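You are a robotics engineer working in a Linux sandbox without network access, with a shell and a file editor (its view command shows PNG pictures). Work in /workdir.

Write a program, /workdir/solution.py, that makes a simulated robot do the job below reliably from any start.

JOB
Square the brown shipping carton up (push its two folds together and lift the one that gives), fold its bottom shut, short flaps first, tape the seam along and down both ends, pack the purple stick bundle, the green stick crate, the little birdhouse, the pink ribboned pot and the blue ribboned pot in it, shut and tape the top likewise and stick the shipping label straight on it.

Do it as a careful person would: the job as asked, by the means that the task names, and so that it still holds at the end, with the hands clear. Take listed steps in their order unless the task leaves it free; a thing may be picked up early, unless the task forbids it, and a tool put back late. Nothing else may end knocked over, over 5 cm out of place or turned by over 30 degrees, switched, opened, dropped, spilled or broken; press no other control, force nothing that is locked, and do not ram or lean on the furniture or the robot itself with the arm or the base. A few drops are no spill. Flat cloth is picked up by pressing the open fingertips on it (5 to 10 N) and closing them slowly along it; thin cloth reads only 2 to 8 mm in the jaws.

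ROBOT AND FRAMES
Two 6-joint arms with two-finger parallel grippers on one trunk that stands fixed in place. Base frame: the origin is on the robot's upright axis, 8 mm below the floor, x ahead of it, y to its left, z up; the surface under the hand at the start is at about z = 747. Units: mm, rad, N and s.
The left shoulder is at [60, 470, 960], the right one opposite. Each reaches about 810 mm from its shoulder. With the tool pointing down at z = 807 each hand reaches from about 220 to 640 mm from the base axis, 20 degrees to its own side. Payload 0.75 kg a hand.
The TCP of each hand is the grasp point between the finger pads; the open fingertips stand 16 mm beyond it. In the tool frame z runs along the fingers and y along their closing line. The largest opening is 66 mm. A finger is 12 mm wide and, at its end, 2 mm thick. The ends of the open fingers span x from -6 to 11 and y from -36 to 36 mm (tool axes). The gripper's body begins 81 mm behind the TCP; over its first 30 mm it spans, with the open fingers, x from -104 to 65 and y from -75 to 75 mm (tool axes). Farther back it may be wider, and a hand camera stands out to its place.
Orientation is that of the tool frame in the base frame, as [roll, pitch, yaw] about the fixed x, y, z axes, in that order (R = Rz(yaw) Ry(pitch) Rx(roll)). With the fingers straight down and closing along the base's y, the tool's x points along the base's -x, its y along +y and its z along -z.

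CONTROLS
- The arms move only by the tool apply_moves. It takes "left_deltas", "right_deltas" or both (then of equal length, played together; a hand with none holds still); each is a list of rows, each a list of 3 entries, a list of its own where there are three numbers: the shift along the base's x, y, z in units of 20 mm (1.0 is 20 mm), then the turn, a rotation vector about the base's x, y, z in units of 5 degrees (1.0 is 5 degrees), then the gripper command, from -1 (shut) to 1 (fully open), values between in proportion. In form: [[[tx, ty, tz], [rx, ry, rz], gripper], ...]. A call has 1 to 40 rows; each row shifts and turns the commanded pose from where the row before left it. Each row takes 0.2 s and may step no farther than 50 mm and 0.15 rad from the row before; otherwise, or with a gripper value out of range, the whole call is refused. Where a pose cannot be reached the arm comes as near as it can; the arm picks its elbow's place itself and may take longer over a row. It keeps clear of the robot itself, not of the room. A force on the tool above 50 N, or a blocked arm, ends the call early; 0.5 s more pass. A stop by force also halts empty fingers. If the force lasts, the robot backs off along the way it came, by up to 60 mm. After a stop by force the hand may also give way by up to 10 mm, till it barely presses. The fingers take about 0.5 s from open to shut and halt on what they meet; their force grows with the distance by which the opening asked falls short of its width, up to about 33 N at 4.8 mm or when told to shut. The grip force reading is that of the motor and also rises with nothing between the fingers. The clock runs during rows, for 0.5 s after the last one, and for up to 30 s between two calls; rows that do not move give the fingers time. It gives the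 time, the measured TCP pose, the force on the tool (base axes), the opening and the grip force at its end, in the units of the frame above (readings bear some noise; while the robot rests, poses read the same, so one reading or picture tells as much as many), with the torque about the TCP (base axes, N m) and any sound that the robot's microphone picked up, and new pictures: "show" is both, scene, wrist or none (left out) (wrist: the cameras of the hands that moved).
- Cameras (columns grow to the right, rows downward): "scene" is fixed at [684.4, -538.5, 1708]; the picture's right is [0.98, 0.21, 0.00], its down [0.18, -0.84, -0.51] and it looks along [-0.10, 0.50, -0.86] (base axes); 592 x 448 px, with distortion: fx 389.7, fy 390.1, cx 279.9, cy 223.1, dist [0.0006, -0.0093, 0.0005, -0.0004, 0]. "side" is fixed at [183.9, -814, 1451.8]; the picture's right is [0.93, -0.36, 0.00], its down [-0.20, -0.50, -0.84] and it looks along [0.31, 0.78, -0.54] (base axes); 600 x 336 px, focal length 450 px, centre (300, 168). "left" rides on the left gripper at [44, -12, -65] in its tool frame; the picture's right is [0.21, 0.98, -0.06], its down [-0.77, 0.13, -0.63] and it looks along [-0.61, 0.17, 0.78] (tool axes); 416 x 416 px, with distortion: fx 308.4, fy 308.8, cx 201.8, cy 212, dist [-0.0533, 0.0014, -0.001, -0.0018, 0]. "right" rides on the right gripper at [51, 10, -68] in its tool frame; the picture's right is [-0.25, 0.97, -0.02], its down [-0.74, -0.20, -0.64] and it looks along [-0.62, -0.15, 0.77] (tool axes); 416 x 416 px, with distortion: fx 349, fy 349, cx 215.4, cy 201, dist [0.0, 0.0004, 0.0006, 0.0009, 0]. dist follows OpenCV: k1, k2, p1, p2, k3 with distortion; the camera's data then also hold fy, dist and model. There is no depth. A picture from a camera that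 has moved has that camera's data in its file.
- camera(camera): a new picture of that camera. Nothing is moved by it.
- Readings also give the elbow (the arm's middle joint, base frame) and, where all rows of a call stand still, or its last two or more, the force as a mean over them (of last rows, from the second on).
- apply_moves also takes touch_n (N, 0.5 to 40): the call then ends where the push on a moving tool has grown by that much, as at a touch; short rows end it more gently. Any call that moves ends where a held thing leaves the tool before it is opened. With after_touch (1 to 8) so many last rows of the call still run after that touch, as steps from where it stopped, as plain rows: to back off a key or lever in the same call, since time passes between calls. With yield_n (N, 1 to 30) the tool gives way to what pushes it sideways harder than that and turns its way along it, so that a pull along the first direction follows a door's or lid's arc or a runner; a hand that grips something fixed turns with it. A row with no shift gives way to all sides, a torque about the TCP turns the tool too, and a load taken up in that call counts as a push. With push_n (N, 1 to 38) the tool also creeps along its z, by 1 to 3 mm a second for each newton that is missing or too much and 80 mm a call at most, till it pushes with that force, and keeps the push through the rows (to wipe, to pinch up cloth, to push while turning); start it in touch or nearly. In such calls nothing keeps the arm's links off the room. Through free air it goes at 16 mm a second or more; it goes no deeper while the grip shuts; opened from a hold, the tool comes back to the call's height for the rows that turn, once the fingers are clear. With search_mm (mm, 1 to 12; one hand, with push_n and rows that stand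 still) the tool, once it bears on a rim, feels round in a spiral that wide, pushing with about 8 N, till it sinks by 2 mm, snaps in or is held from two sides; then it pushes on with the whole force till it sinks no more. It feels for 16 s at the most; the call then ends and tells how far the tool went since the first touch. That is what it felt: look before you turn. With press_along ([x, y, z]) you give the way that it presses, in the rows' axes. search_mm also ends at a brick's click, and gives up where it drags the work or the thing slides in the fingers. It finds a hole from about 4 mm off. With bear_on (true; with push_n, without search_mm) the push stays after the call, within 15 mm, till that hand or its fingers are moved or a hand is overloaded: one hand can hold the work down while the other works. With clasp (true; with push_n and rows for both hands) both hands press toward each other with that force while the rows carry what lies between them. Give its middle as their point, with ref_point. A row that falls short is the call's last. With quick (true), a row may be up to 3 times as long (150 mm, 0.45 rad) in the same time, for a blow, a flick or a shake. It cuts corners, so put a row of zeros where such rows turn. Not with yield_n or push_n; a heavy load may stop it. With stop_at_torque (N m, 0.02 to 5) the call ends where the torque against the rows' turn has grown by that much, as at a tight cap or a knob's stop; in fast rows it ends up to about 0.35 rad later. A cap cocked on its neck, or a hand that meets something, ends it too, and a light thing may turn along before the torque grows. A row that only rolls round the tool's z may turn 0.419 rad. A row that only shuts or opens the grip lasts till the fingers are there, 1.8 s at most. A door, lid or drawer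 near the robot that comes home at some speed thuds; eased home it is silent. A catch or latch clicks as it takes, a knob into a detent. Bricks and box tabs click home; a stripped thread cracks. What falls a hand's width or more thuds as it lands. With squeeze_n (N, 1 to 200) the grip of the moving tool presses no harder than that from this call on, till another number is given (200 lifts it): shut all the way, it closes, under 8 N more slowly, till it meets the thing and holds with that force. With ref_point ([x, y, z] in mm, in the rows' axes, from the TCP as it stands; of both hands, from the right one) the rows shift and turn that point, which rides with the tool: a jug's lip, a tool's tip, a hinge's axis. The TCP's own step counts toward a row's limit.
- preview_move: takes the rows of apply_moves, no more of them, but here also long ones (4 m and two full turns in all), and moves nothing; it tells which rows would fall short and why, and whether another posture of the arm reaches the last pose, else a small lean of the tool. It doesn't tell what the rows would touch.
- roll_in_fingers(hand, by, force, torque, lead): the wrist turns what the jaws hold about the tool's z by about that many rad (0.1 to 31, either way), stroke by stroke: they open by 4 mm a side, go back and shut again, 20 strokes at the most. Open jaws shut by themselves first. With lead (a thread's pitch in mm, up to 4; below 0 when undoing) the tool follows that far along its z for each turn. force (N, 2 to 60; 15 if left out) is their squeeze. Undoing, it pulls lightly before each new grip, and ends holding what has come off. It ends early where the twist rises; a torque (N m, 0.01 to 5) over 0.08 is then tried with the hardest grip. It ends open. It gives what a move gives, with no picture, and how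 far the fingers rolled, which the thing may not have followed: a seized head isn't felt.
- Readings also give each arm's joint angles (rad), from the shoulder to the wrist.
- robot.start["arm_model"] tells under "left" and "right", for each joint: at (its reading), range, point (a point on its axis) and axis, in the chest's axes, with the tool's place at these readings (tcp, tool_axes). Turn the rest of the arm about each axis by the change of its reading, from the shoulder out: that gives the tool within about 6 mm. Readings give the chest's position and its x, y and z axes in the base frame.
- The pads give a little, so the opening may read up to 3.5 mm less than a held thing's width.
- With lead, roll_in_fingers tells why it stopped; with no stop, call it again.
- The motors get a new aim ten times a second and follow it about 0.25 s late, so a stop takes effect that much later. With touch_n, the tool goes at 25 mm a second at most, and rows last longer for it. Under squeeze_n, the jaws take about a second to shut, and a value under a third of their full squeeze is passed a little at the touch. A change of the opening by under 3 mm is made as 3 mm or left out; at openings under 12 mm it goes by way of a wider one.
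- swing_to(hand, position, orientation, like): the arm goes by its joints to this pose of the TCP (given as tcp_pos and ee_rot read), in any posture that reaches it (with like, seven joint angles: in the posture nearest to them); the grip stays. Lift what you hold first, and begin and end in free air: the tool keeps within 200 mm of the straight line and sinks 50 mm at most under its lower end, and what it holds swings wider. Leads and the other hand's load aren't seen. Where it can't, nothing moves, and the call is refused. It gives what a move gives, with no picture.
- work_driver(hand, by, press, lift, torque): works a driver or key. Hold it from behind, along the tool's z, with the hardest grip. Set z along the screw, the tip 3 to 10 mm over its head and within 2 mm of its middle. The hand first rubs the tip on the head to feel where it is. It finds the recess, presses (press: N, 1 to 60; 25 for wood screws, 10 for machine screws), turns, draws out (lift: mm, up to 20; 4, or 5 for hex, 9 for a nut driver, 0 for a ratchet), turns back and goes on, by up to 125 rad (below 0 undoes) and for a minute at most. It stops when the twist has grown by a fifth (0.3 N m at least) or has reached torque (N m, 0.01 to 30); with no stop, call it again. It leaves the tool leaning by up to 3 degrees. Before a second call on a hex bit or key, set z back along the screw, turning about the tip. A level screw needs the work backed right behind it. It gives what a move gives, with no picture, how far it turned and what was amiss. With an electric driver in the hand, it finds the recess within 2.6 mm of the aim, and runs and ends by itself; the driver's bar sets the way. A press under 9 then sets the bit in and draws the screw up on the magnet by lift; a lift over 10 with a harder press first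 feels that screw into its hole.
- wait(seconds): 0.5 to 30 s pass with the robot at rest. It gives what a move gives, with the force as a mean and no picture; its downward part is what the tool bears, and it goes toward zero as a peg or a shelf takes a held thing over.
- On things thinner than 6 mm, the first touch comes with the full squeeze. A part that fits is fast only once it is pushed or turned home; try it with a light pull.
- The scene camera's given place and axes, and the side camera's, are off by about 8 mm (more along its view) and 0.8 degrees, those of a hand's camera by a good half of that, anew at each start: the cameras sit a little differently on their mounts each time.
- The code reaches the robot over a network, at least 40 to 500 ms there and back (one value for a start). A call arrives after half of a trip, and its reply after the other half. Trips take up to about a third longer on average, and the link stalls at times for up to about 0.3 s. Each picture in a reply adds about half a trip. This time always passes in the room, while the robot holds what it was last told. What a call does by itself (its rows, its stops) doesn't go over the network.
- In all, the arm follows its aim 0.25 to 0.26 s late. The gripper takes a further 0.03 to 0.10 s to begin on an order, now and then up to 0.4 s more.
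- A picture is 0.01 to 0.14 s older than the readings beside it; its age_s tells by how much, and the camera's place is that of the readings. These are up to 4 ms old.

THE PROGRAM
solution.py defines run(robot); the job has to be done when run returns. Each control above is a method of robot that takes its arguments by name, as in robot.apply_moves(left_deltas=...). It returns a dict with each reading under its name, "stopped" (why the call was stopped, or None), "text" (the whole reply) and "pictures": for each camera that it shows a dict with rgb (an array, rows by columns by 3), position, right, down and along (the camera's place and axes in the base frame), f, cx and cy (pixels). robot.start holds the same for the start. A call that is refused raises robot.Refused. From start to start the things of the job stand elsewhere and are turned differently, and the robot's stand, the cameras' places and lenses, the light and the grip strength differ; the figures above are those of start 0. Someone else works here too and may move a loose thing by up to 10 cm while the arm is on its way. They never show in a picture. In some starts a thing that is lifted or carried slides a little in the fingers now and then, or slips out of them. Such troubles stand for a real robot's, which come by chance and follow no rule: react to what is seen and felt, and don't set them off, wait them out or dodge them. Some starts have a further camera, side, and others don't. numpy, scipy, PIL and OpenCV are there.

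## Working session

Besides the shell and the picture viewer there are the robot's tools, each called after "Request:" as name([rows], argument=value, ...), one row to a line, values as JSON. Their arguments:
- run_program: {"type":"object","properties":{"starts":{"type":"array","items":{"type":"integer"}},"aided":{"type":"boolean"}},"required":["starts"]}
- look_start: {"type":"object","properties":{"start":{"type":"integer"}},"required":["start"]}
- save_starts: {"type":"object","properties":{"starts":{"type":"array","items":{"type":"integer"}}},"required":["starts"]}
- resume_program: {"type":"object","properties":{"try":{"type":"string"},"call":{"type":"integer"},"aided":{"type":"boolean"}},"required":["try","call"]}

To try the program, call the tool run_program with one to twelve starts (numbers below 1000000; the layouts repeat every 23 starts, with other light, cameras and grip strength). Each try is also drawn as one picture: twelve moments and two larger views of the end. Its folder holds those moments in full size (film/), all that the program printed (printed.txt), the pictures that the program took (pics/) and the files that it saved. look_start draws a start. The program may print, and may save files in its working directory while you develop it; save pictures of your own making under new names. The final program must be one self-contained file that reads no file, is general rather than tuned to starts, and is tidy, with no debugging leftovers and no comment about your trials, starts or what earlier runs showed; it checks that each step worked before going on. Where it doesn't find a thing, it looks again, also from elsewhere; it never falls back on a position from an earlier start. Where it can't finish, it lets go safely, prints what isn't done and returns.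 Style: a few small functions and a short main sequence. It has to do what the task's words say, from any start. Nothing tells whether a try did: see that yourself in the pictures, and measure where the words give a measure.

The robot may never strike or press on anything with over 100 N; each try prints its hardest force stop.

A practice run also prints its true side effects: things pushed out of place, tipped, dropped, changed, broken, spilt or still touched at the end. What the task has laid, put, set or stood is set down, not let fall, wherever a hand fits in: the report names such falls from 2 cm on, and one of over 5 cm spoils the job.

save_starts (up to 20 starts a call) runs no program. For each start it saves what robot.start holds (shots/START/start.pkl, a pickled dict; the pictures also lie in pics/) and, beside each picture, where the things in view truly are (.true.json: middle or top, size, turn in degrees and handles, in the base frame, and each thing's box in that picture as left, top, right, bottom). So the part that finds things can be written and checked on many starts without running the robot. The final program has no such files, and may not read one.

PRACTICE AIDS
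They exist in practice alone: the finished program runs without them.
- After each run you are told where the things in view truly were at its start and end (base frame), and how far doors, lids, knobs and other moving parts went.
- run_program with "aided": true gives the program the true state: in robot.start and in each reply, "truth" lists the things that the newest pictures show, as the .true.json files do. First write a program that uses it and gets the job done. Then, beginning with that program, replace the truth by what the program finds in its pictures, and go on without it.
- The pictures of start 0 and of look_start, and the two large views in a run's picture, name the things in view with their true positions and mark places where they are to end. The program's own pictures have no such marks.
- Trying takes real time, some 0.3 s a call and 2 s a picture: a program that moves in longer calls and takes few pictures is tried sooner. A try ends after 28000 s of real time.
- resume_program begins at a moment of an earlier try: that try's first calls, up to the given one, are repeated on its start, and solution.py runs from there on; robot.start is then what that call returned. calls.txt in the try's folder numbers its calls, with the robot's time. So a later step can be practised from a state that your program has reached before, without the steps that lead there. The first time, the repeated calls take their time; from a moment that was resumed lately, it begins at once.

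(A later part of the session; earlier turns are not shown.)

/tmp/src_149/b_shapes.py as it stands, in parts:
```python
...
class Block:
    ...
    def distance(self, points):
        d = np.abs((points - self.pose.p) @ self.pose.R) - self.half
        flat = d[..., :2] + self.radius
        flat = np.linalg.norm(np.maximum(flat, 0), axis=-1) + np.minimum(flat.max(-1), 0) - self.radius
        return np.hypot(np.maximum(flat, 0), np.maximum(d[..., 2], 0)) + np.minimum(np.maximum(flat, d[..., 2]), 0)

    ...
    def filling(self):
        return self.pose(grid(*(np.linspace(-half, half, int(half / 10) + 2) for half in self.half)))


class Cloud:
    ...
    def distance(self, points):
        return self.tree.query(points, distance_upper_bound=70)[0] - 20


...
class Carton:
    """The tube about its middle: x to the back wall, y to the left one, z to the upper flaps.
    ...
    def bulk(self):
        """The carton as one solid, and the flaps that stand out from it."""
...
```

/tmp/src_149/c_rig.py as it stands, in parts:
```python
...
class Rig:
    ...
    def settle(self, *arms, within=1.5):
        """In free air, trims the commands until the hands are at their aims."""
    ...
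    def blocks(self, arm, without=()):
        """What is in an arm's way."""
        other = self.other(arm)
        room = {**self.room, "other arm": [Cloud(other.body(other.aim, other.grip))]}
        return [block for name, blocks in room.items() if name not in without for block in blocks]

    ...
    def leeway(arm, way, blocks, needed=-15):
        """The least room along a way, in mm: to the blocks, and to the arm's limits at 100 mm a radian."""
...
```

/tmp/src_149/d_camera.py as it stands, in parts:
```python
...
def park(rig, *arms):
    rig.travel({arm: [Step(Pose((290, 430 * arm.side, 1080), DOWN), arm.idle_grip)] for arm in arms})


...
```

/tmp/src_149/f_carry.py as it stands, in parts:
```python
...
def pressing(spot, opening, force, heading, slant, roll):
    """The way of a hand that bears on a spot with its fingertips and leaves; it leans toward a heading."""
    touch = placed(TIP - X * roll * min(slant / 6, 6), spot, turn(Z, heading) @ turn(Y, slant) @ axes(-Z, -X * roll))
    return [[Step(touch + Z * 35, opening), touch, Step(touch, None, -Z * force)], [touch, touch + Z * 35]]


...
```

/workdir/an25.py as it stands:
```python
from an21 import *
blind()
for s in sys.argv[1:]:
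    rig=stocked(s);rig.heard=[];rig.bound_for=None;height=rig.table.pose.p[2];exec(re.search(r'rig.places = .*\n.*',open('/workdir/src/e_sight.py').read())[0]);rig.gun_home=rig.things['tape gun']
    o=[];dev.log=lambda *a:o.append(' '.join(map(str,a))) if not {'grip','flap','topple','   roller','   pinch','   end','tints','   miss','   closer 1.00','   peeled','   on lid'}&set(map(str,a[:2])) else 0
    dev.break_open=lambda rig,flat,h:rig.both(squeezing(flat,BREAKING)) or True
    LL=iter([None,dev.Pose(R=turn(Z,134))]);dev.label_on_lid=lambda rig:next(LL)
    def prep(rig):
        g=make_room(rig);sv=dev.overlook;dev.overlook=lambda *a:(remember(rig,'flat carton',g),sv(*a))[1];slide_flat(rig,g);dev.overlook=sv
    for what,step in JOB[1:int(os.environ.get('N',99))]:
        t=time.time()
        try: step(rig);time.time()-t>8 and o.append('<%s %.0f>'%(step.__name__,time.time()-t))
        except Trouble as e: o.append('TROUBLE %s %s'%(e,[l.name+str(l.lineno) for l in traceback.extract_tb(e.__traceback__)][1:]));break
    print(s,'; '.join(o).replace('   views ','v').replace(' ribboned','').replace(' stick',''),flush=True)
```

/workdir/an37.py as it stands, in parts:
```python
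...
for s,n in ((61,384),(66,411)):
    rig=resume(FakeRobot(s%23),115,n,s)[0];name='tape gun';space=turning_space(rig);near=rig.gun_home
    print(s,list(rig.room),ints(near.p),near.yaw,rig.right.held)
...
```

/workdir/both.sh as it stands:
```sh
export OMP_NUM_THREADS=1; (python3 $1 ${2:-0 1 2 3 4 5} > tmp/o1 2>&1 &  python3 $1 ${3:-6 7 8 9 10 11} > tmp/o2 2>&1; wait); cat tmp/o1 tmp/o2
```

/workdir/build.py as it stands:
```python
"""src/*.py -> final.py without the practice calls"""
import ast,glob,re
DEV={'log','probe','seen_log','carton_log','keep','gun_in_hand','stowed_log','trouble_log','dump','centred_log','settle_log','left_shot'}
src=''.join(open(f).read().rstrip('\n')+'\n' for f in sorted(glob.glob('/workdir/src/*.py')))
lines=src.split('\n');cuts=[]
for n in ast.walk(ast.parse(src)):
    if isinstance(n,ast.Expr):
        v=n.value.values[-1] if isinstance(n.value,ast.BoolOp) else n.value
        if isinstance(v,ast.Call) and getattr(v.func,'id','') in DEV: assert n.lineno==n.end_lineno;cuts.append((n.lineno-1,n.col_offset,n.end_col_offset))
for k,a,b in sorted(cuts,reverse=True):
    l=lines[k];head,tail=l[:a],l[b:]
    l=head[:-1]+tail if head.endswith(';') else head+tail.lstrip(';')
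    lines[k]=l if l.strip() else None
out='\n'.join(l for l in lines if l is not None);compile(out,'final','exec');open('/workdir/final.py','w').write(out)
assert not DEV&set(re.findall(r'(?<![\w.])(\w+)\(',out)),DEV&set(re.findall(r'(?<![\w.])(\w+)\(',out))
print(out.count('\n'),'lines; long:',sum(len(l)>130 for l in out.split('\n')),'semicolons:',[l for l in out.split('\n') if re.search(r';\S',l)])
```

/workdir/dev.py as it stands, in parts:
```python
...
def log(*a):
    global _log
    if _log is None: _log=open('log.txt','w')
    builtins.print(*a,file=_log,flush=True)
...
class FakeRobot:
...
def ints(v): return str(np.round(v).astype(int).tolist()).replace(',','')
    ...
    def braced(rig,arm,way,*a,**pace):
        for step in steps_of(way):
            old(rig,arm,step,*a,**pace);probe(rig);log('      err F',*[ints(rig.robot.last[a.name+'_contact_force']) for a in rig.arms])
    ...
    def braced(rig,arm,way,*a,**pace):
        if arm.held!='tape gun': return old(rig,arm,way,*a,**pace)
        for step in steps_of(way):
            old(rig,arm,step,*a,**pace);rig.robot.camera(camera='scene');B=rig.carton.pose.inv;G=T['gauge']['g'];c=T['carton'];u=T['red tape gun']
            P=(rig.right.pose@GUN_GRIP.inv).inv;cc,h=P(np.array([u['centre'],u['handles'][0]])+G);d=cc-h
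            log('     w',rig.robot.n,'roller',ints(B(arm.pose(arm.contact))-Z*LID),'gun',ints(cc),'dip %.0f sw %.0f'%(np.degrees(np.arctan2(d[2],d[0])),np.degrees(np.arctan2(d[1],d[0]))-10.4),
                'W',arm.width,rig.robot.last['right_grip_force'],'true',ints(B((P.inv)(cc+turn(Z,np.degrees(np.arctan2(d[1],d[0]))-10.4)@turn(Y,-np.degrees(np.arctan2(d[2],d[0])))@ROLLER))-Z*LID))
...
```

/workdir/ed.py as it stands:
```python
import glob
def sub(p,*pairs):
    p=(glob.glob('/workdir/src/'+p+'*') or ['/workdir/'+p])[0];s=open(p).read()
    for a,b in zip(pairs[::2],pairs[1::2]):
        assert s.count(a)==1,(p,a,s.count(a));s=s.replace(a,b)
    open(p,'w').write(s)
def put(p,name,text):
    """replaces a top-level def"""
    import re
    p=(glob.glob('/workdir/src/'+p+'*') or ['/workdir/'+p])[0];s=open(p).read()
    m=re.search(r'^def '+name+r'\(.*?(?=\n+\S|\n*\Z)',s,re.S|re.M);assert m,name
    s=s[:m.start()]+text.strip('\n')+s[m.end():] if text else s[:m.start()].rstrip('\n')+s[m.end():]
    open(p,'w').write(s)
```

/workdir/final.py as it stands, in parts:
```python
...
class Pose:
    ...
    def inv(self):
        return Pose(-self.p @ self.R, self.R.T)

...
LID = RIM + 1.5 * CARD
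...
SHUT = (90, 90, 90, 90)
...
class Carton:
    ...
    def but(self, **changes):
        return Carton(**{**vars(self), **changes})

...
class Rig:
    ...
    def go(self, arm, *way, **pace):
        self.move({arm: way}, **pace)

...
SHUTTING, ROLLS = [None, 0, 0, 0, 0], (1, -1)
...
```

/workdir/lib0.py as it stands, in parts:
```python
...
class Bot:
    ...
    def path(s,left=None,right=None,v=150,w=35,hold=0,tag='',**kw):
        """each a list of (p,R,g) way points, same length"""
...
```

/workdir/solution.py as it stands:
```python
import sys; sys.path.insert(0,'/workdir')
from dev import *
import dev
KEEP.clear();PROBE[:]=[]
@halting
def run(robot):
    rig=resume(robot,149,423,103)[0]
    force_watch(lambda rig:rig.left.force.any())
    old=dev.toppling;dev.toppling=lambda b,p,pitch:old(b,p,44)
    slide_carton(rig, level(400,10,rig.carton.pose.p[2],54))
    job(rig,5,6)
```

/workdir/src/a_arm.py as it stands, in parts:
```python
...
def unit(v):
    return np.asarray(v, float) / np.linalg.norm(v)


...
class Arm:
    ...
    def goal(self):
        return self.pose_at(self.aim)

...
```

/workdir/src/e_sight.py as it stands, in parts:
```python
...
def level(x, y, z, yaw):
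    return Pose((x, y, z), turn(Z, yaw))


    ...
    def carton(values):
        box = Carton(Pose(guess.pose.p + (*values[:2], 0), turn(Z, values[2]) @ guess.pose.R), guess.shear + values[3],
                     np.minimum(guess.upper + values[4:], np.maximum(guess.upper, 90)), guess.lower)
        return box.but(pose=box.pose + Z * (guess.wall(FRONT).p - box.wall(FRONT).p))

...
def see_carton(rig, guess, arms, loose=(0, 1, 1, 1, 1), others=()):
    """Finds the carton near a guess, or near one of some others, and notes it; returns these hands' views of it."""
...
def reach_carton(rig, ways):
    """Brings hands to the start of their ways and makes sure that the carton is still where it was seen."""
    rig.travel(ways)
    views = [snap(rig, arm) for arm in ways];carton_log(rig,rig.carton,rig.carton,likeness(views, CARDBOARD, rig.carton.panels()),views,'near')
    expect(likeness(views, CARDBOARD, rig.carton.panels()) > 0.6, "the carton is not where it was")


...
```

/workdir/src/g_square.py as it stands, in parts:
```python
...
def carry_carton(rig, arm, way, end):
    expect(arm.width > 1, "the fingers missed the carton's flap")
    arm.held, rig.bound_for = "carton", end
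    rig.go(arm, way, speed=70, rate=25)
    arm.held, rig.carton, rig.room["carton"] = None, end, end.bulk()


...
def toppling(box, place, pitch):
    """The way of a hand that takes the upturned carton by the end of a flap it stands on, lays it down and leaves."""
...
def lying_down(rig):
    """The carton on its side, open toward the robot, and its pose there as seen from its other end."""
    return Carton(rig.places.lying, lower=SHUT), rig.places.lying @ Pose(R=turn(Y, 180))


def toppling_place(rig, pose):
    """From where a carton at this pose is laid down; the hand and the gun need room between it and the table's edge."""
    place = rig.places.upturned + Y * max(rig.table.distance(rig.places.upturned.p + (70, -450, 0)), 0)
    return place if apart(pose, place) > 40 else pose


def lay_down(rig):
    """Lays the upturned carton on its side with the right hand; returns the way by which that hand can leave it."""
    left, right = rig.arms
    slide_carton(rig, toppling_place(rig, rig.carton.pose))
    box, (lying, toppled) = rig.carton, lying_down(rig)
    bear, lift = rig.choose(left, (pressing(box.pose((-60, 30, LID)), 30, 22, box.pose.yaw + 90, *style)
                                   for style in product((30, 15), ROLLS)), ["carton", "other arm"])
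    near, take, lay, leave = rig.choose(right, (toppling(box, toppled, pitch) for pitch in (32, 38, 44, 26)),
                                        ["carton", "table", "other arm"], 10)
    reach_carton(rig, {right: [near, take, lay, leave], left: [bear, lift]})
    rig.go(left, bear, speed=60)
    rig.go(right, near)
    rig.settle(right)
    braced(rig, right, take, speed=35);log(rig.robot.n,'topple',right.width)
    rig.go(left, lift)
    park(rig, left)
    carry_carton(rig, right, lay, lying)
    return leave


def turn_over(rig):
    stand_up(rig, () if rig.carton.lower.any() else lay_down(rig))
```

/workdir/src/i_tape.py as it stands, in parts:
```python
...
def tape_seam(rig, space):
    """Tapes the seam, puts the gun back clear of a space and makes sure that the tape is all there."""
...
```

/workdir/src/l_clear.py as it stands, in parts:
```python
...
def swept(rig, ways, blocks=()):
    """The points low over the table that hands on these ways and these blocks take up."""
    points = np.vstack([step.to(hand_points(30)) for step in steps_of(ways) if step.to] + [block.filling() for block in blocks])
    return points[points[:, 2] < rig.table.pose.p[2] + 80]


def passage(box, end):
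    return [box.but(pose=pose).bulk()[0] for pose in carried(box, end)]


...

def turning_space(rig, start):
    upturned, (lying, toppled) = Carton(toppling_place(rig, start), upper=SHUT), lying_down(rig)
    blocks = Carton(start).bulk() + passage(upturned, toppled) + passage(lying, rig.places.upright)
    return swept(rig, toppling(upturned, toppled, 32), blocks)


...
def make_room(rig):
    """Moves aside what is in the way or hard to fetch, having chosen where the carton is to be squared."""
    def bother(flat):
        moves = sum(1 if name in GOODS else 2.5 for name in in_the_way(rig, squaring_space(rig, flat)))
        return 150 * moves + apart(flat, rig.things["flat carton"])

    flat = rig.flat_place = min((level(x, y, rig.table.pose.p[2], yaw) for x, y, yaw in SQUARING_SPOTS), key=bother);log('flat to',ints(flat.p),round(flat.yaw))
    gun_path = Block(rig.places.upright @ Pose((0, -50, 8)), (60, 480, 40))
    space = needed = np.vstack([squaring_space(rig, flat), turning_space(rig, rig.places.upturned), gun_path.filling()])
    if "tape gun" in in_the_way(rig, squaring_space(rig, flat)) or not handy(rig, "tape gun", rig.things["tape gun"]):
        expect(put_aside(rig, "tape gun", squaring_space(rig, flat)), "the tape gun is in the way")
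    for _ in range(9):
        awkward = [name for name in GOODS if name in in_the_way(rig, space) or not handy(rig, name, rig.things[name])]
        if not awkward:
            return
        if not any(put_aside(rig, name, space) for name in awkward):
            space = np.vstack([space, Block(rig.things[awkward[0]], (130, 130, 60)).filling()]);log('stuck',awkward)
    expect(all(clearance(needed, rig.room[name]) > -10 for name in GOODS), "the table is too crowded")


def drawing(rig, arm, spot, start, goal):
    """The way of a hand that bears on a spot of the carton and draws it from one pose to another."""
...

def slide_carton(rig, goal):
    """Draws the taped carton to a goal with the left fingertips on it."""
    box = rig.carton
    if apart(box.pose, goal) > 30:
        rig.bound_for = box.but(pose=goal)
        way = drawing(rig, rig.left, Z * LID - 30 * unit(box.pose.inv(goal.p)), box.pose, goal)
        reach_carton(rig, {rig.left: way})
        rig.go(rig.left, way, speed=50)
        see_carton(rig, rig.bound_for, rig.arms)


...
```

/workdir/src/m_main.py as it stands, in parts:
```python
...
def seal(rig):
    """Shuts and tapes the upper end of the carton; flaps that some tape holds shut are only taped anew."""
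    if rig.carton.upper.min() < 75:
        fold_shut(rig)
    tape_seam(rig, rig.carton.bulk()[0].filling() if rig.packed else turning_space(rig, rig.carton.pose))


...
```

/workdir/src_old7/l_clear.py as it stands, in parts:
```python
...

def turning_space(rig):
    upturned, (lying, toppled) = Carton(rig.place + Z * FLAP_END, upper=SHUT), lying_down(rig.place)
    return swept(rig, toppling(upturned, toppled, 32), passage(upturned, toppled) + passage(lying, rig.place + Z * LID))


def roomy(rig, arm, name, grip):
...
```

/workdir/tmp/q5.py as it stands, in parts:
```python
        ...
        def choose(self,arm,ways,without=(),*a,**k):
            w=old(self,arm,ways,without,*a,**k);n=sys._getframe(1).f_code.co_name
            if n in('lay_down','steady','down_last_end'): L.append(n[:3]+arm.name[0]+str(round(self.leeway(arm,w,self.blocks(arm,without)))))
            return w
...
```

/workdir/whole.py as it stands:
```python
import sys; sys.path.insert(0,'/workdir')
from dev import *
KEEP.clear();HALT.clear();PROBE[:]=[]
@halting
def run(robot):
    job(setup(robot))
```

```bash
cd /workdir && cat > tmp/e5.py <<'EOF'
import sys; sys.path.insert(0,'/workdir')
from ed import *
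put('g_','toppling_place','''
def toppling_place(rig):
    """Where there is room to lay the carton down; the hand and the gun have to fit between it and the table's edge."""
    place = level(385, -30, rig.places.upturned.p[2], 42)
    return place + Y * max(rig.table.distance(place.p + (65, -450, 0)), 0)
''')
put('g_','lay_down','''
def lay_down(rig):
    """Lays the upturned carton on its side with the right hand; returns the way by which that hand can leave it."""
    def ways():
        return [toppling(rig.carton, toppled, pitch) for pitch in (32, 38, 26)]

    left, right = rig.arms
    (lying, toppled), close_by = lying_down(rig), ("carton", "table", "other arm")
    if max(rig.leeway(right, way, rig.blocks(right, close_by)) for way in ways()) < 8:
        slide_carton(rig, toppling_place(rig))
    box = rig.carton.pose
    bear, lift = rig.choose(left, (pressing(box((-60, 30, LID)), 30, 22, box.yaw + 90, *style)
                                   for style in product((30, 15), ROLLS)), close_by)
    near, take, lay, leave = rig.choose(right, ways(), close_by, 8)
    reach_carton(rig, {right: [near, take, lay, leave], left: [bear, lift]})
    rig.go(left, bear, speed=60)
    rig.go(right, near)
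    rig.settle(right)
    braced(rig, right, take, speed=35);log(rig.robot.n,'topple',right.width)
    rig.go(left, lift)
    park(rig, left)
    carry_carton(rig, right, lay, lying)
    return leave
''')
put('l_','turning_space','''
def turning_space(rig):
    upturned, (lying, toppled) = Carton(toppling_place(rig), upper=SHUT), lying_down(rig)
    return swept(rig, toppling(upturned, toppled, 32), passage(upturned, toppled) + passage(lying, rig.places.upright))
''')
put('l_','slide_carton','''
def slide_carton(rig, goal):
    """Draws the taped carton to a goal with the left fingertips on it."""
    start, rig.bound_for = rig.carton.pose, rig.carton.but(pose=goal)
    way = drawing(rig, rig.left, Z * LID - 30 * unit(start.inv(goal.p)), start, goal);log('slide',ints(goal.p-start.p))
    reach_carton(rig, {rig.left: way})
    rig.go(rig.left, way, speed=50)
    see_carton(rig, rig.bound_for, rig.arms)
''')
sub('l_','turning_space(rig, rig.places.upturned)','turning_space(rig)')
sub('m_','''    tape_seam(rig, rig.carton.bulk()[0].filling() if rig.packed else turning_space(rig, rig.carton.pose))''',
'''    space = rig.carton.bulk()[0].filling()
    tape_seam(rig, space if rig.packed else np.vstack([space, turning_space(rig)]))''')
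EOF
python3 tmp/e5.py; python3 build.py; (N=6 sh both.sh an25.py "0 1 2 3 4 5 6 7 8 9 10 11" "12 13 14 15 16 17 18 19 20 21 22" >/dev/null; grep -ho "TROUBLE.*\|Error.*" tmp/o1 tmp/o2; cat tmp/o1 tmp/o2 | sed -E 's/stowage ([0-9.]+)[^;]*/stow \1/; s/ (left|right) \[[^]]*\] to \[[^]]*\] -?[0-9]+//g; s/flat to[^;]*;//; s/aside //g' | cut -c1-230); cp whole.py solution.py; rm -rf /tmp/src_159; cp -r src /tmp/src_159
```

```text
2032 lines; long: 0 semicolons: []
0  back [17 -68] -10
1  tape gun; back [-9 -36] 10
2  tape gun; <make_room 8>; back [-36 -94] 65; slide [5 96 0]
3  purple bundle; little birdhouse; back [0 -56] -21
4  tape gun; purple bundle; little birdhouse; back [0 -36] 10
5  purple bundle; pink pot; back [0 -36] 0; slide [5 28 0]
6  tape gun; purple bundle; green crate; little birdhouse; blue pot; <make_room 9>; back [0 0] -10
7  purple bundle; back [26 -46] 0
8  green crate; pink pot; blue pot; <make_room 8>; back [9 -17] -10
9  purple bundle; green crate; pink pot; back [0 0] 0
10  back [17 -46] 0
11  tape gun; back [17 -80] 0; slide [5 88 0]
12  purple bundle; green crate; back [0 0] 0
13  back [46 -56] -21; slide [5 42 0]
14  blue pot; back [-26 -36] -10
15  tape gun; back [26 -46] -21; slide [5 95 0]
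16  tape gun; blue pot; back [17 -56] 10
17  tape gun; pink pot; back [17 -56] -21
18  back [-17 -17] -10
19  little birdhouse; back [0 -46] -21
20  tape gun; back [0 -109] 0; slide [5 68 0]
21  purple bundle; green crate; back [0 -17] 0
22  tape gun; pink pot; back [0 -56] -34
```

Request:
run_program(starts=[105,110,111,114,115,116,117,118,119,126,130,135], aided=true)

```text
start 105: the program ran to its end; ended at 3076 s after 1424 calls; force stops 0; side effects: none; picture: runs/159_start105/film.png
truly, at the start (base frame, mm): brown shipping carton middle [444.0, 91.0, 750.0], turned -79.0 degrees; purple stick bundle middle [652.0, 373.0, 760.0], turned 122.0 degrees; brown shipping carton inside top [400.0, 83.0, 837.0], turned -79.0 degrees; green stick crate middle [414.0, 322.0, 764.0], turned -8.0 degrees; little birdhouse middle [365.0, 420.0, 779.0], turned -122.0 degrees; pink ribboned pot middle [509.0, 396.0, 779.0], turned 141.0 degrees; blue ribboned pot middle [548.0, 270.0, 779.0], turned -89.0 degrees; shipping label middle [711.0, -287.0, 824.0], turned -47.0 degrees; brown shipping carton back bottom flap middle [384.0, -93.0, 760.0], turned to 0.0 degrees (shut 90.0, open 0.0); brown shipping carton front bottom flap middle [352.0, 74.0, 750.0], turned to 0.0 degrees (shut 90.0, open 0.0); brown shipping carton left bottom flap middle [349.0, 109.0, 757.0], turned to 0.0 degrees (shut 90.0, open 0.0); brown shipping carton back wall middle [476.0, -75.0, 760.0], turned to 178.0 degrees (shut 90.0, open 0.0); brown shipping carton left wall middle [438.0, 126.0, 757.0], turned to 2.0 degrees (shut 90.0, open 0.0); brown shipping carton left top flap middle [526.0, 143.0, 757.0], turned to 0.0 degrees (shut 90.0, open 0.0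); brown shipping carton back top flap middle [568.0, -58.0, 760.0], turned to 0.0 degrees (shut 90.0, open 0.0); brown shipping carton front top flap middle [536.0, 109.0, 750.0], turned to 0.0 degrees (shut 90.0, open 0.0)
truly, at the end (base frame, mm): brown shipping carton middle [444.0, 12.0, 801.0], turned -41.0 degrees; purple stick bundle middle [386.0, -38.0, 767.0], turned -173.0 degrees; brown shipping carton inside top [388.0, -54.0, 756.0], turned -41.0 degrees; green stick crate middle [388.0, -104.0, 771.0], turned -86.0 degrees; little birdhouse middle [323.0, -1.0, 787.0], turned 123.0 degrees; pink ribboned pot middle [377.0, 12.0, 786.0], turned -6.0 degrees; blue ribboned pot middle [472.0, -81.0, 786.0], turned -102.0 degrees; shipping label middle [355.0, -83.0, 853.0], turned 51.0 degrees; teal satin reel middle [490.0, -508.0, 756.0], turned -84.0 degrees; red tape gun middle [452.0, -273.0, 777.0], turned 3.0 degrees; orange satin reel middle [503.0, -585.0, 756.0], turned -84.0 degrees; brown shipping carton back top flap middle [361.0, -88.0, 851.0], turned to 90.2 degrees (shut 90.0, open 0.0); brown shipping carton back wall middle [332.0, -121.0, 801.0], turned to 90.7 degrees (shut 90.0, open 0.0)
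truly, parts that move: brown shipping carton back bottom flap turns from 90 (shut) to 0 (open) degrees: 0 at the start, -4.5 to 90.3 on the way, 90 at the end; brown shipping carton front bottom flap turns from 90 (shut) to 0 (open) degrees: 0 at the start, -0.8 to 90.3 on the way, 90 at the end; brown shipping carton left bottom flap turns from 90 (shut) to 0 (open) degrees: 0 at the start, 0 to 100.3 on the way, 89.7 at the end; brown shipping carton back wall turns from 90 (shut) to 0 (open) degrees: 178 at the start, 90.6 to 178 on the way, 90.7 at the end; brown shipping carton left wall turns from 90 (shut) to 0 (open) degrees: 2 at the start, 2 to 89.4 on the way, 89.3 at the end; brown shipping carton left top flap turns from 90 (shut) to 0 (open) degrees: 0 at the start, -78.6 to 97.9 on the way, 89.9 at the end; brown shipping carton back top flap turns from 90 (shut) to 0 (open) degrees: 0 at the start, -84.5 to 90.3 on the way, 90.2 at the end; brown shipping carton front top flap turns from 90 (shut) to 0 (open) degrees: 0 at the start, -85.6 to 90.3 on the way, 90.2 at the end

start 110: the program ran to its end; ended at 2347 s after 1044 calls; force stops 1, the hardest at 50 N; side effects: pc carton back top is still touched; pc carton front top is still touched; picture: runs/159_start110/film.png
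truly, at the start (base frame, mm): brown shipping carton middle [452.0, 81.0, 737.0], turned -116.0 degrees; purple stick bundle middle [492.0, 294.0, 747.0], turned 3.0 degrees; brown shipping carton inside top [412.0, 100.0, 824.0], turned -116.0 degrees; green stick crate middle [344.0, 274.0, 751.0], turned 174.0 degrees; little birdhouse middle [615.0, 180.0, 766.0], turned -106.0 degrees; pink ribboned pot middle [515.0, 364.0, 766.0], turned 72.0 degrees; blue ribboned pot middle [405.0, 358.0, 766.0], turned 121.0 degrees; shipping label middle [586.0, -337.0, 810.0], turned -110.0 degrees; brown shipping carton back wall middle [379.0, -72.0, 747.0], turned to 178.0 degrees (shut 90.0, open 0.0); brown shipping carton back bottom flap middle [294.0, -32.0, 747.0], turned to 0.0 degrees (shut 90.0, open 0.0); brown shipping carton back top flap middle [463.0, -113.0, 747.0], turned to 0.0 degrees (shut 90.0, open 0.0); brown shipping carton left bottom flap middle [386.0, 151.0, 744.0], turned to 0.0 degrees (shut 90.0, open 0.0); brown shipping carton front bottom flap middle [368.0, 121.0, 737.0], turned to 0.0 degrees (shut 90.0, open 0.0); brown shipping carton left wall middle [468.0, 112.0, 744.0], turned to 2.0 degrees (shut 90.0, open 0.0); brown shipping carton front top flap middle [537.0, 40.0, 737.0], turned to 0.0 degrees (shut 90.0, open 0.0); brown shipping carton left top flap middle [549.0, 73.0, 744.0], turned to 0.0 degrees (shut 90.0, open 0.0)
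truly, at the end (base frame, mm): brown shipping carton middle [448.0, 14.0, 787.0], turned -42.0 degrees; purple stick bundle middle [447.0, -62.0, 754.0], turned -13.0 degrees; brown shipping carton inside top [390.0, -50.0, 743.0], turned -42.0 degrees; green stick crate middle [339.0, -32.0, 758.0], turned 1.0 degrees; little birdhouse middle [413.0, 1.0, 772.0], turned -40.0 degrees; pink ribboned pot middle [445.0, -116.0, 773.0], turned 14.0 degrees; blue ribboned pot middle [364.0, -91.0, 769.0], turned 19.0 degrees; shipping label middle [586.0, -337.0, 810.0], turned -110.0 degrees; brown shipping carton left top flap middle [333.0, 2.0, 834.0], turned to 89.7 degrees (shut 90.0, open 0.0); brown shipping carton left wall middle [301.0, 31.0, 787.0], turned to 88.8 degrees (shut 90.0, open 0.0); brown shipping carton front top flap middle [419.0, -18.0, 839.0], turned to 88.7 degrees (shut 90.0, open 0.0); brown shipping carton back top flap middle [363.0, -85.0, 839.0], turned to 89.0 degrees (shut 90.0, open 0.0); brown shipping carton left bottom flap middle [333.0, 2.0, 741.0], turned to 89.7 degrees (shut 90.0, open 0.0); brown shipping carton back wall middle [334.0, -116.0, 787.0], turned to 91.2 degrees (shut 90.0, open 0.0); brown shipping carton front bottom flap middle [419.0, -18.0, 737.0], turned to 90.0 degrees (shut 90.0, open 0.0); brown shipping carton back bottom flap middle [363.0, -85.0, 737.0], turned to 90.0 degrees (shut 90.0, open 0.0)
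truly, parts that move: brown shipping carton back wall turns from 90 (shut) to 0 (open) degrees: 178 at the start, 90.9 to 178 on the way, 91.2 at the end; brown shipping carton back bottom flap turns from 90 (shut) to 0 (open) degrees: 0 at the start, -4.5 to 90.3 on the way, 90 at the end; brown shipping carton back top flap turns from 90 (shut) to 0 (open) degrees: 0 at the start, -80 to 90.3 on the way, 89 at the end; brown shipping carton left bottom flap turns from 90 (shut) to 0 (open) degrees: 0 at the start, 0 to 96.2 on the way, 89.7 at the end; brown shipping carton front bottom flap turns from 90 (shut) to 0 (open) degrees: 0 at the start, -0.8 to 90.3 on the way, 90 at the end; brown shipping carton left wall turns from 90 (shut) to 0 (open) degrees: 2 at the start, 2 to 89.1 on the way, 88.8 at the end; brown shipping carton front top flap turns from 90 (shut) to 0 (open) degrees: 0 at the start, -82.4 to 90.3 on the way, 88.7 at the end; brown shipping carton left top flap turns from 90 (shut) to 0 (open) degrees: 0 at the start, -77.5 to 92.6 on the way, 89.7 at the end

start 111: the program ran to its end; ended at 1798 s after 895 calls; force stops 0; side effects: none; picture: runs/159_start111/film.png
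truly, at the start (base frame, mm): brown shipping carton middle [426.0, 81.0, 737.0], turned -95.0 degrees; purple stick bundle middle [285.0, 307.0, 747.0], turned -72.0 degrees; brown shipping carton inside top [381.0, 85.0, 824.0], turned -95.0 degrees; green stick crate middle [371.0, 316.0, 751.0], turned -141.0 degrees; little birdhouse middle [620.0, -34.0, 766.0], turned -118.0 degrees; pink ribboned pot middle [599.0, 199.0, 766.0], turned 133.0 degrees; blue ribboned pot middle [535.0, 296.0, 766.0], turned -168.0 degrees; shipping label middle [672.0, -326.0, 811.0], turned -99.0 degrees; brown shipping carton back bottom flap middle [318.0, -80.0, 747.0], turned to 0.0 degrees (shut 90.0, open 0.0); brown shipping carton right bottom flap middle [319.0, -115.0, 740.0], turned to -0.0 degrees (shut 90.0, open 0.0); brown shipping carton back wall middle [411.0, -88.0, 747.0], turned to 178.0 degrees (shut 90.0, open 0.0); brown shipping carton right wall middle [408.0, -123.0, 740.0], turned to 2.0 degrees (shut 90.0, open 0.0); brown shipping carton back top flap middle [505.0, -96.0, 747.0], turned to 0.0 degrees (shut 90.0, open 0.0); brown shipping carton right top flap middle [498.0, -131.0, 740.0], turned to -0.0 degrees (shut 90.0, open 0.0); brown shipping carton front bottom flap middle [332.0, 89.0, 737.0], turned to 0.0 degrees (shut 90.0, open 0.0); brown shipping carton left bottom flap middle [339.0, 124.0, 744.0], turned to 0.0 degrees (shut 90.0, open 0.0)
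truly, at the end (base frame, mm): brown shipping carton middle [437.0, 18.0, 788.0], turned -48.0 degrees; purple stick bundle middle [431.0, -63.0, 754.0], turned 163.0 degrees; brown shipping carton inside top [372.0, -41.0, 743.0], turned -48.0 degrees; green stick crate middle [325.0, -7.0, 759.0], turned -2.0 degrees; little birdhouse middle [597.0, -56.0, 766.0], turned -115.0 degrees; pink ribboned pot middle [599.0, 199.0, 766.0], turned 133.0 degrees; blue ribboned pot middle [535.0, 296.0, 766.0], turned -168.0 degrees; shipping label middle [672.0, -326.0, 811.0], turned -99.0 degrees; red tape gun middle [429.0, -350.0, 764.0], turned -11.0 degrees; brown shipping carton back top flap middle [292.0, -123.0, 871.0], turned to -40.2 degrees (shut 90.0, open 0.0); brown shipping carton right top flap middle [476.0, -152.0, 868.0], turned to -38.7 degrees (shut 90.0, open 0.0); teal satin reel middle [398.0, -612.0, 743.0], turned -121.0 degrees; brown shipping carton left top flap middle [274.0, 65.0, 869.0], turned to -37.5 degrees (shut 90.0, open 0.0); orange satin reel middle [442.0, -655.0, 743.0], turned -88.0 degrees; brown shipping carton back wall middle [313.0, -104.0, 788.0], turned to 92.2 degrees (shut 90.0, open 0.0); brown shipping carton right wall middle [457.0, -133.0, 788.0], turned to 87.8 degrees (shut 90.0, open 0.0)
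truly, parts that move: brown shipping carton back bottom flap turns from 90 (shut) to 0 (open) degrees: 0 at the start, -4.7 to 90.3 on the way, 90 at the end; brown shipping carton right bottom flap turns from 90 (shut) to 0 (open) degrees: -0 at the start, -0 to 96.2 on the way, 89.8 at the end; brown shipping carton back wall turns from 90 (shut) to 0 (open) degrees: 178 at the start, 91.9 to 178 on the way, 92.2 at the end; brown shipping carton right wall turns from 90 (shut) to 0 (open) degrees: 2 at the start, 2 to 88.1 on the way, 87.8 at the end; brown shipping carton back top flap turns from 90 (shut) to 0 (open) degrees: 0 at the start, -81.8 to 1.3 on the way, -40.2 at the end; brown shipping carton right top flap turns from 90 (shut) to 0 (open) degrees: -0 at the start, -79.9 to 25.5 on the way, -38.7 at the end; brown shipping carton front bottom flap turns from 90 (shut) to 0 (open) degrees: 0 at the start, -0.3 to 90.3 on the way, 90 at the end; brown shipping carton left bottom flap turns from 90 (shut) to 0 (open) degrees: 0 at the start, -1.5 to 98.7 on the way, 89.8 at the end

start 114: the program ran to its end; ended at 2390 s after 1193 calls; force stops 0; side effects: none; picture: runs/159_start114/film.png
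truly, at the start (base frame, mm): brown shipping carton middle [420.0, 40.0, 742.0], turned -86.0 degrees; purple stick bundle middle [542.0, 223.0, 752.0], turned 154.0 degrees; brown shipping carton inside top [376.0, 37.0, 828.0], turned -86.0 degrees; green stick crate middle [334.0, 312.0, 756.0], turned -3.0 degrees; little birdhouse middle [543.0, 334.0, 771.0], turned 179.0 degrees; pink ribboned pot middle [436.0, 221.0, 770.0], turned 112.0 degrees; blue ribboned pot middle [658.0, 209.0, 770.0], turned 115.0 degrees; shipping label middle [662.0, -297.0, 815.0], turned -119.0 degrees; brown shipping carton back bottom flap middle [340.0, -136.0, 752.0], turned to 0.0 degrees (shut 90.0, open 0.0); brown shipping carton back wall middle [434.0, -129.0, 752.0], turned to 178.0 degrees (shut 90.0, open 0.0); brown shipping carton front bottom flap middle [327.0, 33.0, 742.0], turned to 0.0 degrees (shut 90.0, open 0.0); brown shipping carton left bottom flap middle [328.0, 68.0, 749.0], turned to 0.0 degrees (shut 90.0, open 0.0); brown shipping carton left wall middle [418.0, 75.0, 749.0], turned to 2.0 degrees (shut 90.0, open 0.0); brown shipping carton back top flap middle [527.0, -122.0, 752.0], turned to 0.0 degrees (shut 90.0, open 0.0); brown shipping carton front top flap middle [514.0, 48.0, 742.0], turned to 0.0 degrees (shut 90.0, open 0.0); brown shipping carton left top flap middle [507.0, 82.0, 749.0], turned to 0.0 degrees (shut 90.0, open 0.0)
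truly, at the end (base frame, mm): brown shipping carton middle [449.0, 16.0, 792.0], turned -41.0 degrees; purple stick bundle middle [358.0, -26.0, 759.0], turned 122.0 degrees; brown shipping carton inside top [392.0, -49.0, 748.0], turned -41.0 degrees; green stick crate middle [451.0, -67.0, 763.0], turned -13.0 degrees; little birdhouse middle [408.0, -2.0, 777.0], turned -56.0 degrees; pink ribboned pot middle [382.0, -104.0, 777.0], turned -11.0 degrees; blue ribboned pot middle [324.0, -54.0, 778.0], turned -35.0 degrees; shipping label middle [362.0, -76.0, 845.0], turned 50.0 degrees; red tape gun middle [428.0, -321.0, 769.0], turned 7.0 degrees; teal satin reel middle [357.0, -585.0, 748.0], turned -91.0 degrees; orange satin reel middle [416.0, -646.0, 748.0], turned -92.0 degrees; brown shipping carton back top flap middle [364.0, -83.0, 843.0], turned to 90.1 degrees (shut 90.0, open 0.0); brown shipping carton back wall middle [335.0, -116.0, 792.0], turned to 90.6 degrees (shut 90.0, open 0.0); brown shipping carton right top flap middle [451.0, -102.0, 839.0], turned to 89.9 degrees (shut 90.0, open 0.0)
truly, parts that move: brown shipping carton back bottom flap turns from 90 (shut) to 0 (open) degrees: 0 at the start, -3.8 to 90.3 on the way, 90 at the end; brown shipping carton back wall turns from 90 (shut) to 0 (open) degrees: 178 at the start, 90.5 to 178 on the way, 90.6 at the end; brown shipping carton front bottom flap turns from 90 (shut) to 0 (open) degrees: 0 at the start, -0.9 to 90.3 on the way, 90 at the end; brown shipping carton left bottom flap turns from 90 (shut) to 0 (open) degrees: 0 at the start, 0 to 97.6 on the way, 89.7 at the end; brown shipping carton left wall turns from 90 (shut) to 0 (open) degrees: 2 at the start, 2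 to 89.5 on the way, 89.4 at the end; brown shipping carton back top flap turns from 90 (shut) to 0 (open) degrees: 0 at the start, -81.6 to 90.3 on the way, 90.1 at the end; brown shipping carton front top flap turns from 90 (shut) to 0 (open) degrees: 0 at the start, -82.4 to 90.3 on the way, 90.1 at the end; brown shipping carton left top flap turns from 90 (shut) to 0 (open) degrees: 0 at the start, -77.1 to 96.6 on the way, 89.9 at the end

start 115: the program ran to its end; ended at 2811 s after 1178 calls; force stops 0; side effects: none; picture: runs/159_start115/film.png
truly, at the start (base frame, mm): brown shipping carton middle [474.0, 54.0, 749.0], turned -103.0 degrees; purple stick bundle middle [516.0, 292.0, 759.0], turned -144.0 degrees; brown shipping carton inside top [430.0, 64.0, 836.0], turned -103.0 degrees; green stick crate middle [339.0, 274.0, 763.0], turned 88.0 degrees; little birdhouse middle [656.0, 253.0, 778.0], turned 127.0 degrees; pink ribboned pot middle [431.0, 319.0, 778.0], turned -156.0 degrees; blue ribboned pot middle [726.0, 272.0, 778.0], turned 133.0 degrees; shipping label middle [655.0, -393.0, 823.0], turned -79.0 degrees; brown shipping carton back bottom flap middle [344.0, -90.0, 759.0], turned to 0.0 degrees (shut 90.0, open 0.0); brown shipping carton back wall middle [435.0, -112.0, 759.0], turned to 178.0 degrees (shut 90.0, open 0.0); brown shipping carton front bottom flap middle [382.0, 75.0, 749.0], turned to 0.0 degrees (shut 90.0, open 0.0); brown shipping carton left bottom flap middle [394.0, 108.0, 756.0], turned to 0.0 degrees (shut 90.0, open 0.0); brown shipping carton back top flap middle [527.0, -133.0, 759.0], turned to 0.0 degrees (shut 90.0, open 0.0); brown shipping carton left wall middle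 [482.0, 88.0, 756.0], turned to 2.0 degrees (shut 90.0, open 0.0); brown shipping carton front top flap middle [565.0, 33.0, 749.0], turned to 0.0 degrees (shut 90.0, open 0.0); brown shipping carton left top flap middle [569.0, 68.0, 756.0], turned to 0.0 degrees (shut 90.0, open 0.0)
truly, at the end (base frame, mm): brown shipping carton middle [447.0, 16.0, 800.0], turned -38.0 degrees; purple stick bundle middle [353.0, -44.0, 767.0], turned -143.0 degrees; brown shipping carton inside top [394.0, -52.0, 755.0], turned -38.0 degrees; green stick crate middle [445.0, -72.0, 771.0], turned -21.0 degrees; little birdhouse middle [326.0, -4.0, 786.0], turned -52.0 degrees; pink ribboned pot middle [439.0, -132.0, 785.0], turned 148.0 degrees; blue ribboned pot middle [371.0, -93.0, 781.0], turned 47.0 degrees; shipping label middle [363.0, -77.0, 852.0], turned 53.0 degrees; red tape gun middle [429.0, -357.0, 776.0], turned 54.0 degrees; teal satin reel middle [421.0, -589.0, 755.0], turned -92.0 degrees; brown shipping carton back wall middle [342.0, -122.0, 800.0], turned to 90.7 degrees (shut 90.0, open 0.0); brown shipping carton back top flap middle [369.0, -88.0, 850.0], turned to 90.1 degrees (shut 90.0, open 0.0); orange satin reel middle [424.0, -667.0, 755.0], turned -92.0 degrees
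truly, parts that move: brown shipping carton back bottom flap turns from 90 (shut) to 0 (open) degrees: 0 at the start, -4.7 to 90.3 on the way, 90 at the end; brown shipping carton back wall turns from 90 (shut) to 0 (open) degrees: 178 at the start, 90.7 to 178 on the way, 90.7 at the end; brown shipping carton front bottom flap turns from 90 (shut) to 0 (open) degrees: 0 at the start, 0 to 90.3 on the way, 90 at the end; brown shipping carton left bottom flap turns from 90 (shut) to 0 (open) degrees: 0 at the start, 0 to 98.4 on the way, 89.7 at the end; brown shipping carton back top flap turns from 90 (shut) to 0 (open) degrees: 0 at the start, -82 to 90.3 on the way, 90.1 at the end; brown shipping carton left wall turns from 90 (shut) to 0 (open) degrees: 2 at the start, 2 to 89.3 on the way, 89.3 at the end; brown shipping carton front top flap turns from 90 (shut) to 0 (open) degrees: 0 at the start, -82.5 to 90.3 on the way, 90.1 at the end; brown shipping carton left top flap turns from 90 (shut) to 0 (open) degrees: 0 at the start, -76.9 to 95.2 on the way, 89.9 at the end

start 116: the program ran to its end; ended at 2300 s after 1153 calls; force stops 0; side effects: none; picture: runs/159_start116/film.png
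truly, at the start (base frame, mm): brown shipping carton middle [472.0, 12.0, 752.0], turned -94.0 degrees; purple stick bundle middle [374.0, 332.0, 762.0], turned -7.0 degrees; brown shipping carton inside top [427.0, 15.0, 838.0], turned -94.0 degrees; green stick crate middle [583.0, 216.0, 766.0], turned -88.0 degrees; little birdhouse middle [483.0, 340.0, 781.0], turned -154.0 degrees; pink ribboned pot middle [639.0, 305.0, 780.0], turned -94.0 degrees; blue ribboned pot middle [352.0, 230.0, 780.0], turned 84.0 degrees; shipping label middle [643.0, -416.0, 825.0], turned -94.0 degrees; brown shipping carton back bottom flap middle [367.0, -151.0, 761.0], turned to 0.0 degrees (shut 90.0, open 0.0); brown shipping carton back wall middle [460.0, -157.0, 761.0], turned to 178.0 degrees (shut 90.0, open 0.0); brown shipping carton front bottom flap middle [378.0, 18.0, 752.0], turned to 0.0 degrees (shut 90.0, open 0.0); brown shipping carton left bottom flap middle [385.0, 53.0, 759.0], turned to 0.0 degrees (shut 90.0, open 0.0); brown shipping carton left wall middle [474.0, 47.0, 759.0], turned to 2.0 degrees (shut 90.0, open 0.0); brown shipping carton back top flap middle [554.0, -164.0, 761.0], turned to 0.0 degrees (shut 90.0, open 0.0); brown shipping carton front top flap middle [566.0, 6.0, 752.0], turned to 0.0 degrees (shut 90.0, open 0.0); brown shipping carton left top flap middle [564.0, 41.0, 759.0], turned to 0.0 degrees (shut 90.0, open 0.0)
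truly, at the end (base frame, mm): brown shipping carton middle [451.0, 18.0, 802.0], turned -42.0 degrees; purple stick bundle middle [447.0, -60.0, 769.0], turned -13.0 degrees; brown shipping carton inside top [392.0, -47.0, 758.0], turned -42.0 degrees; green stick crate middle [332.0, -15.0, 773.0], turned -179.0 degrees; little birdhouse middle [422.0, -117.0, 788.0], turned 91.0 degrees; pink ribboned pot middle [351.0, -77.0, 786.0], turned 153.0 degrees; blue ribboned pot middle [420.0, -2.0, 786.0], turned 104.0 degrees; shipping label middle [363.0, -77.0, 855.0], turned 49.0 degrees; red tape gun middle [406.0, -385.0, 779.0], turned 15.0 degrees; teal satin reel middle [417.0, -603.0, 758.0], turned -94.0 degrees; brown shipping carton back top flap middle [364.0, -80.0, 853.0], turned to 90.2 degrees (shut 90.0, open 0.0); brown shipping carton back wall middle [335.0, -112.0, 802.0], turned to 90.5 degrees (shut 90.0, open 0.0); orange satin reel middle [417.0, -681.0, 758.0], turned -94.0 degrees; brown shipping carton right top flap middle [451.0, -100.0, 849.0], turned to 89.9 degrees (shut 90.0, open 0.0); brown shipping carton right wall middle [483.0, -129.0, 802.0], turned to 89.5 degrees (shut 90.0, open 0.0)
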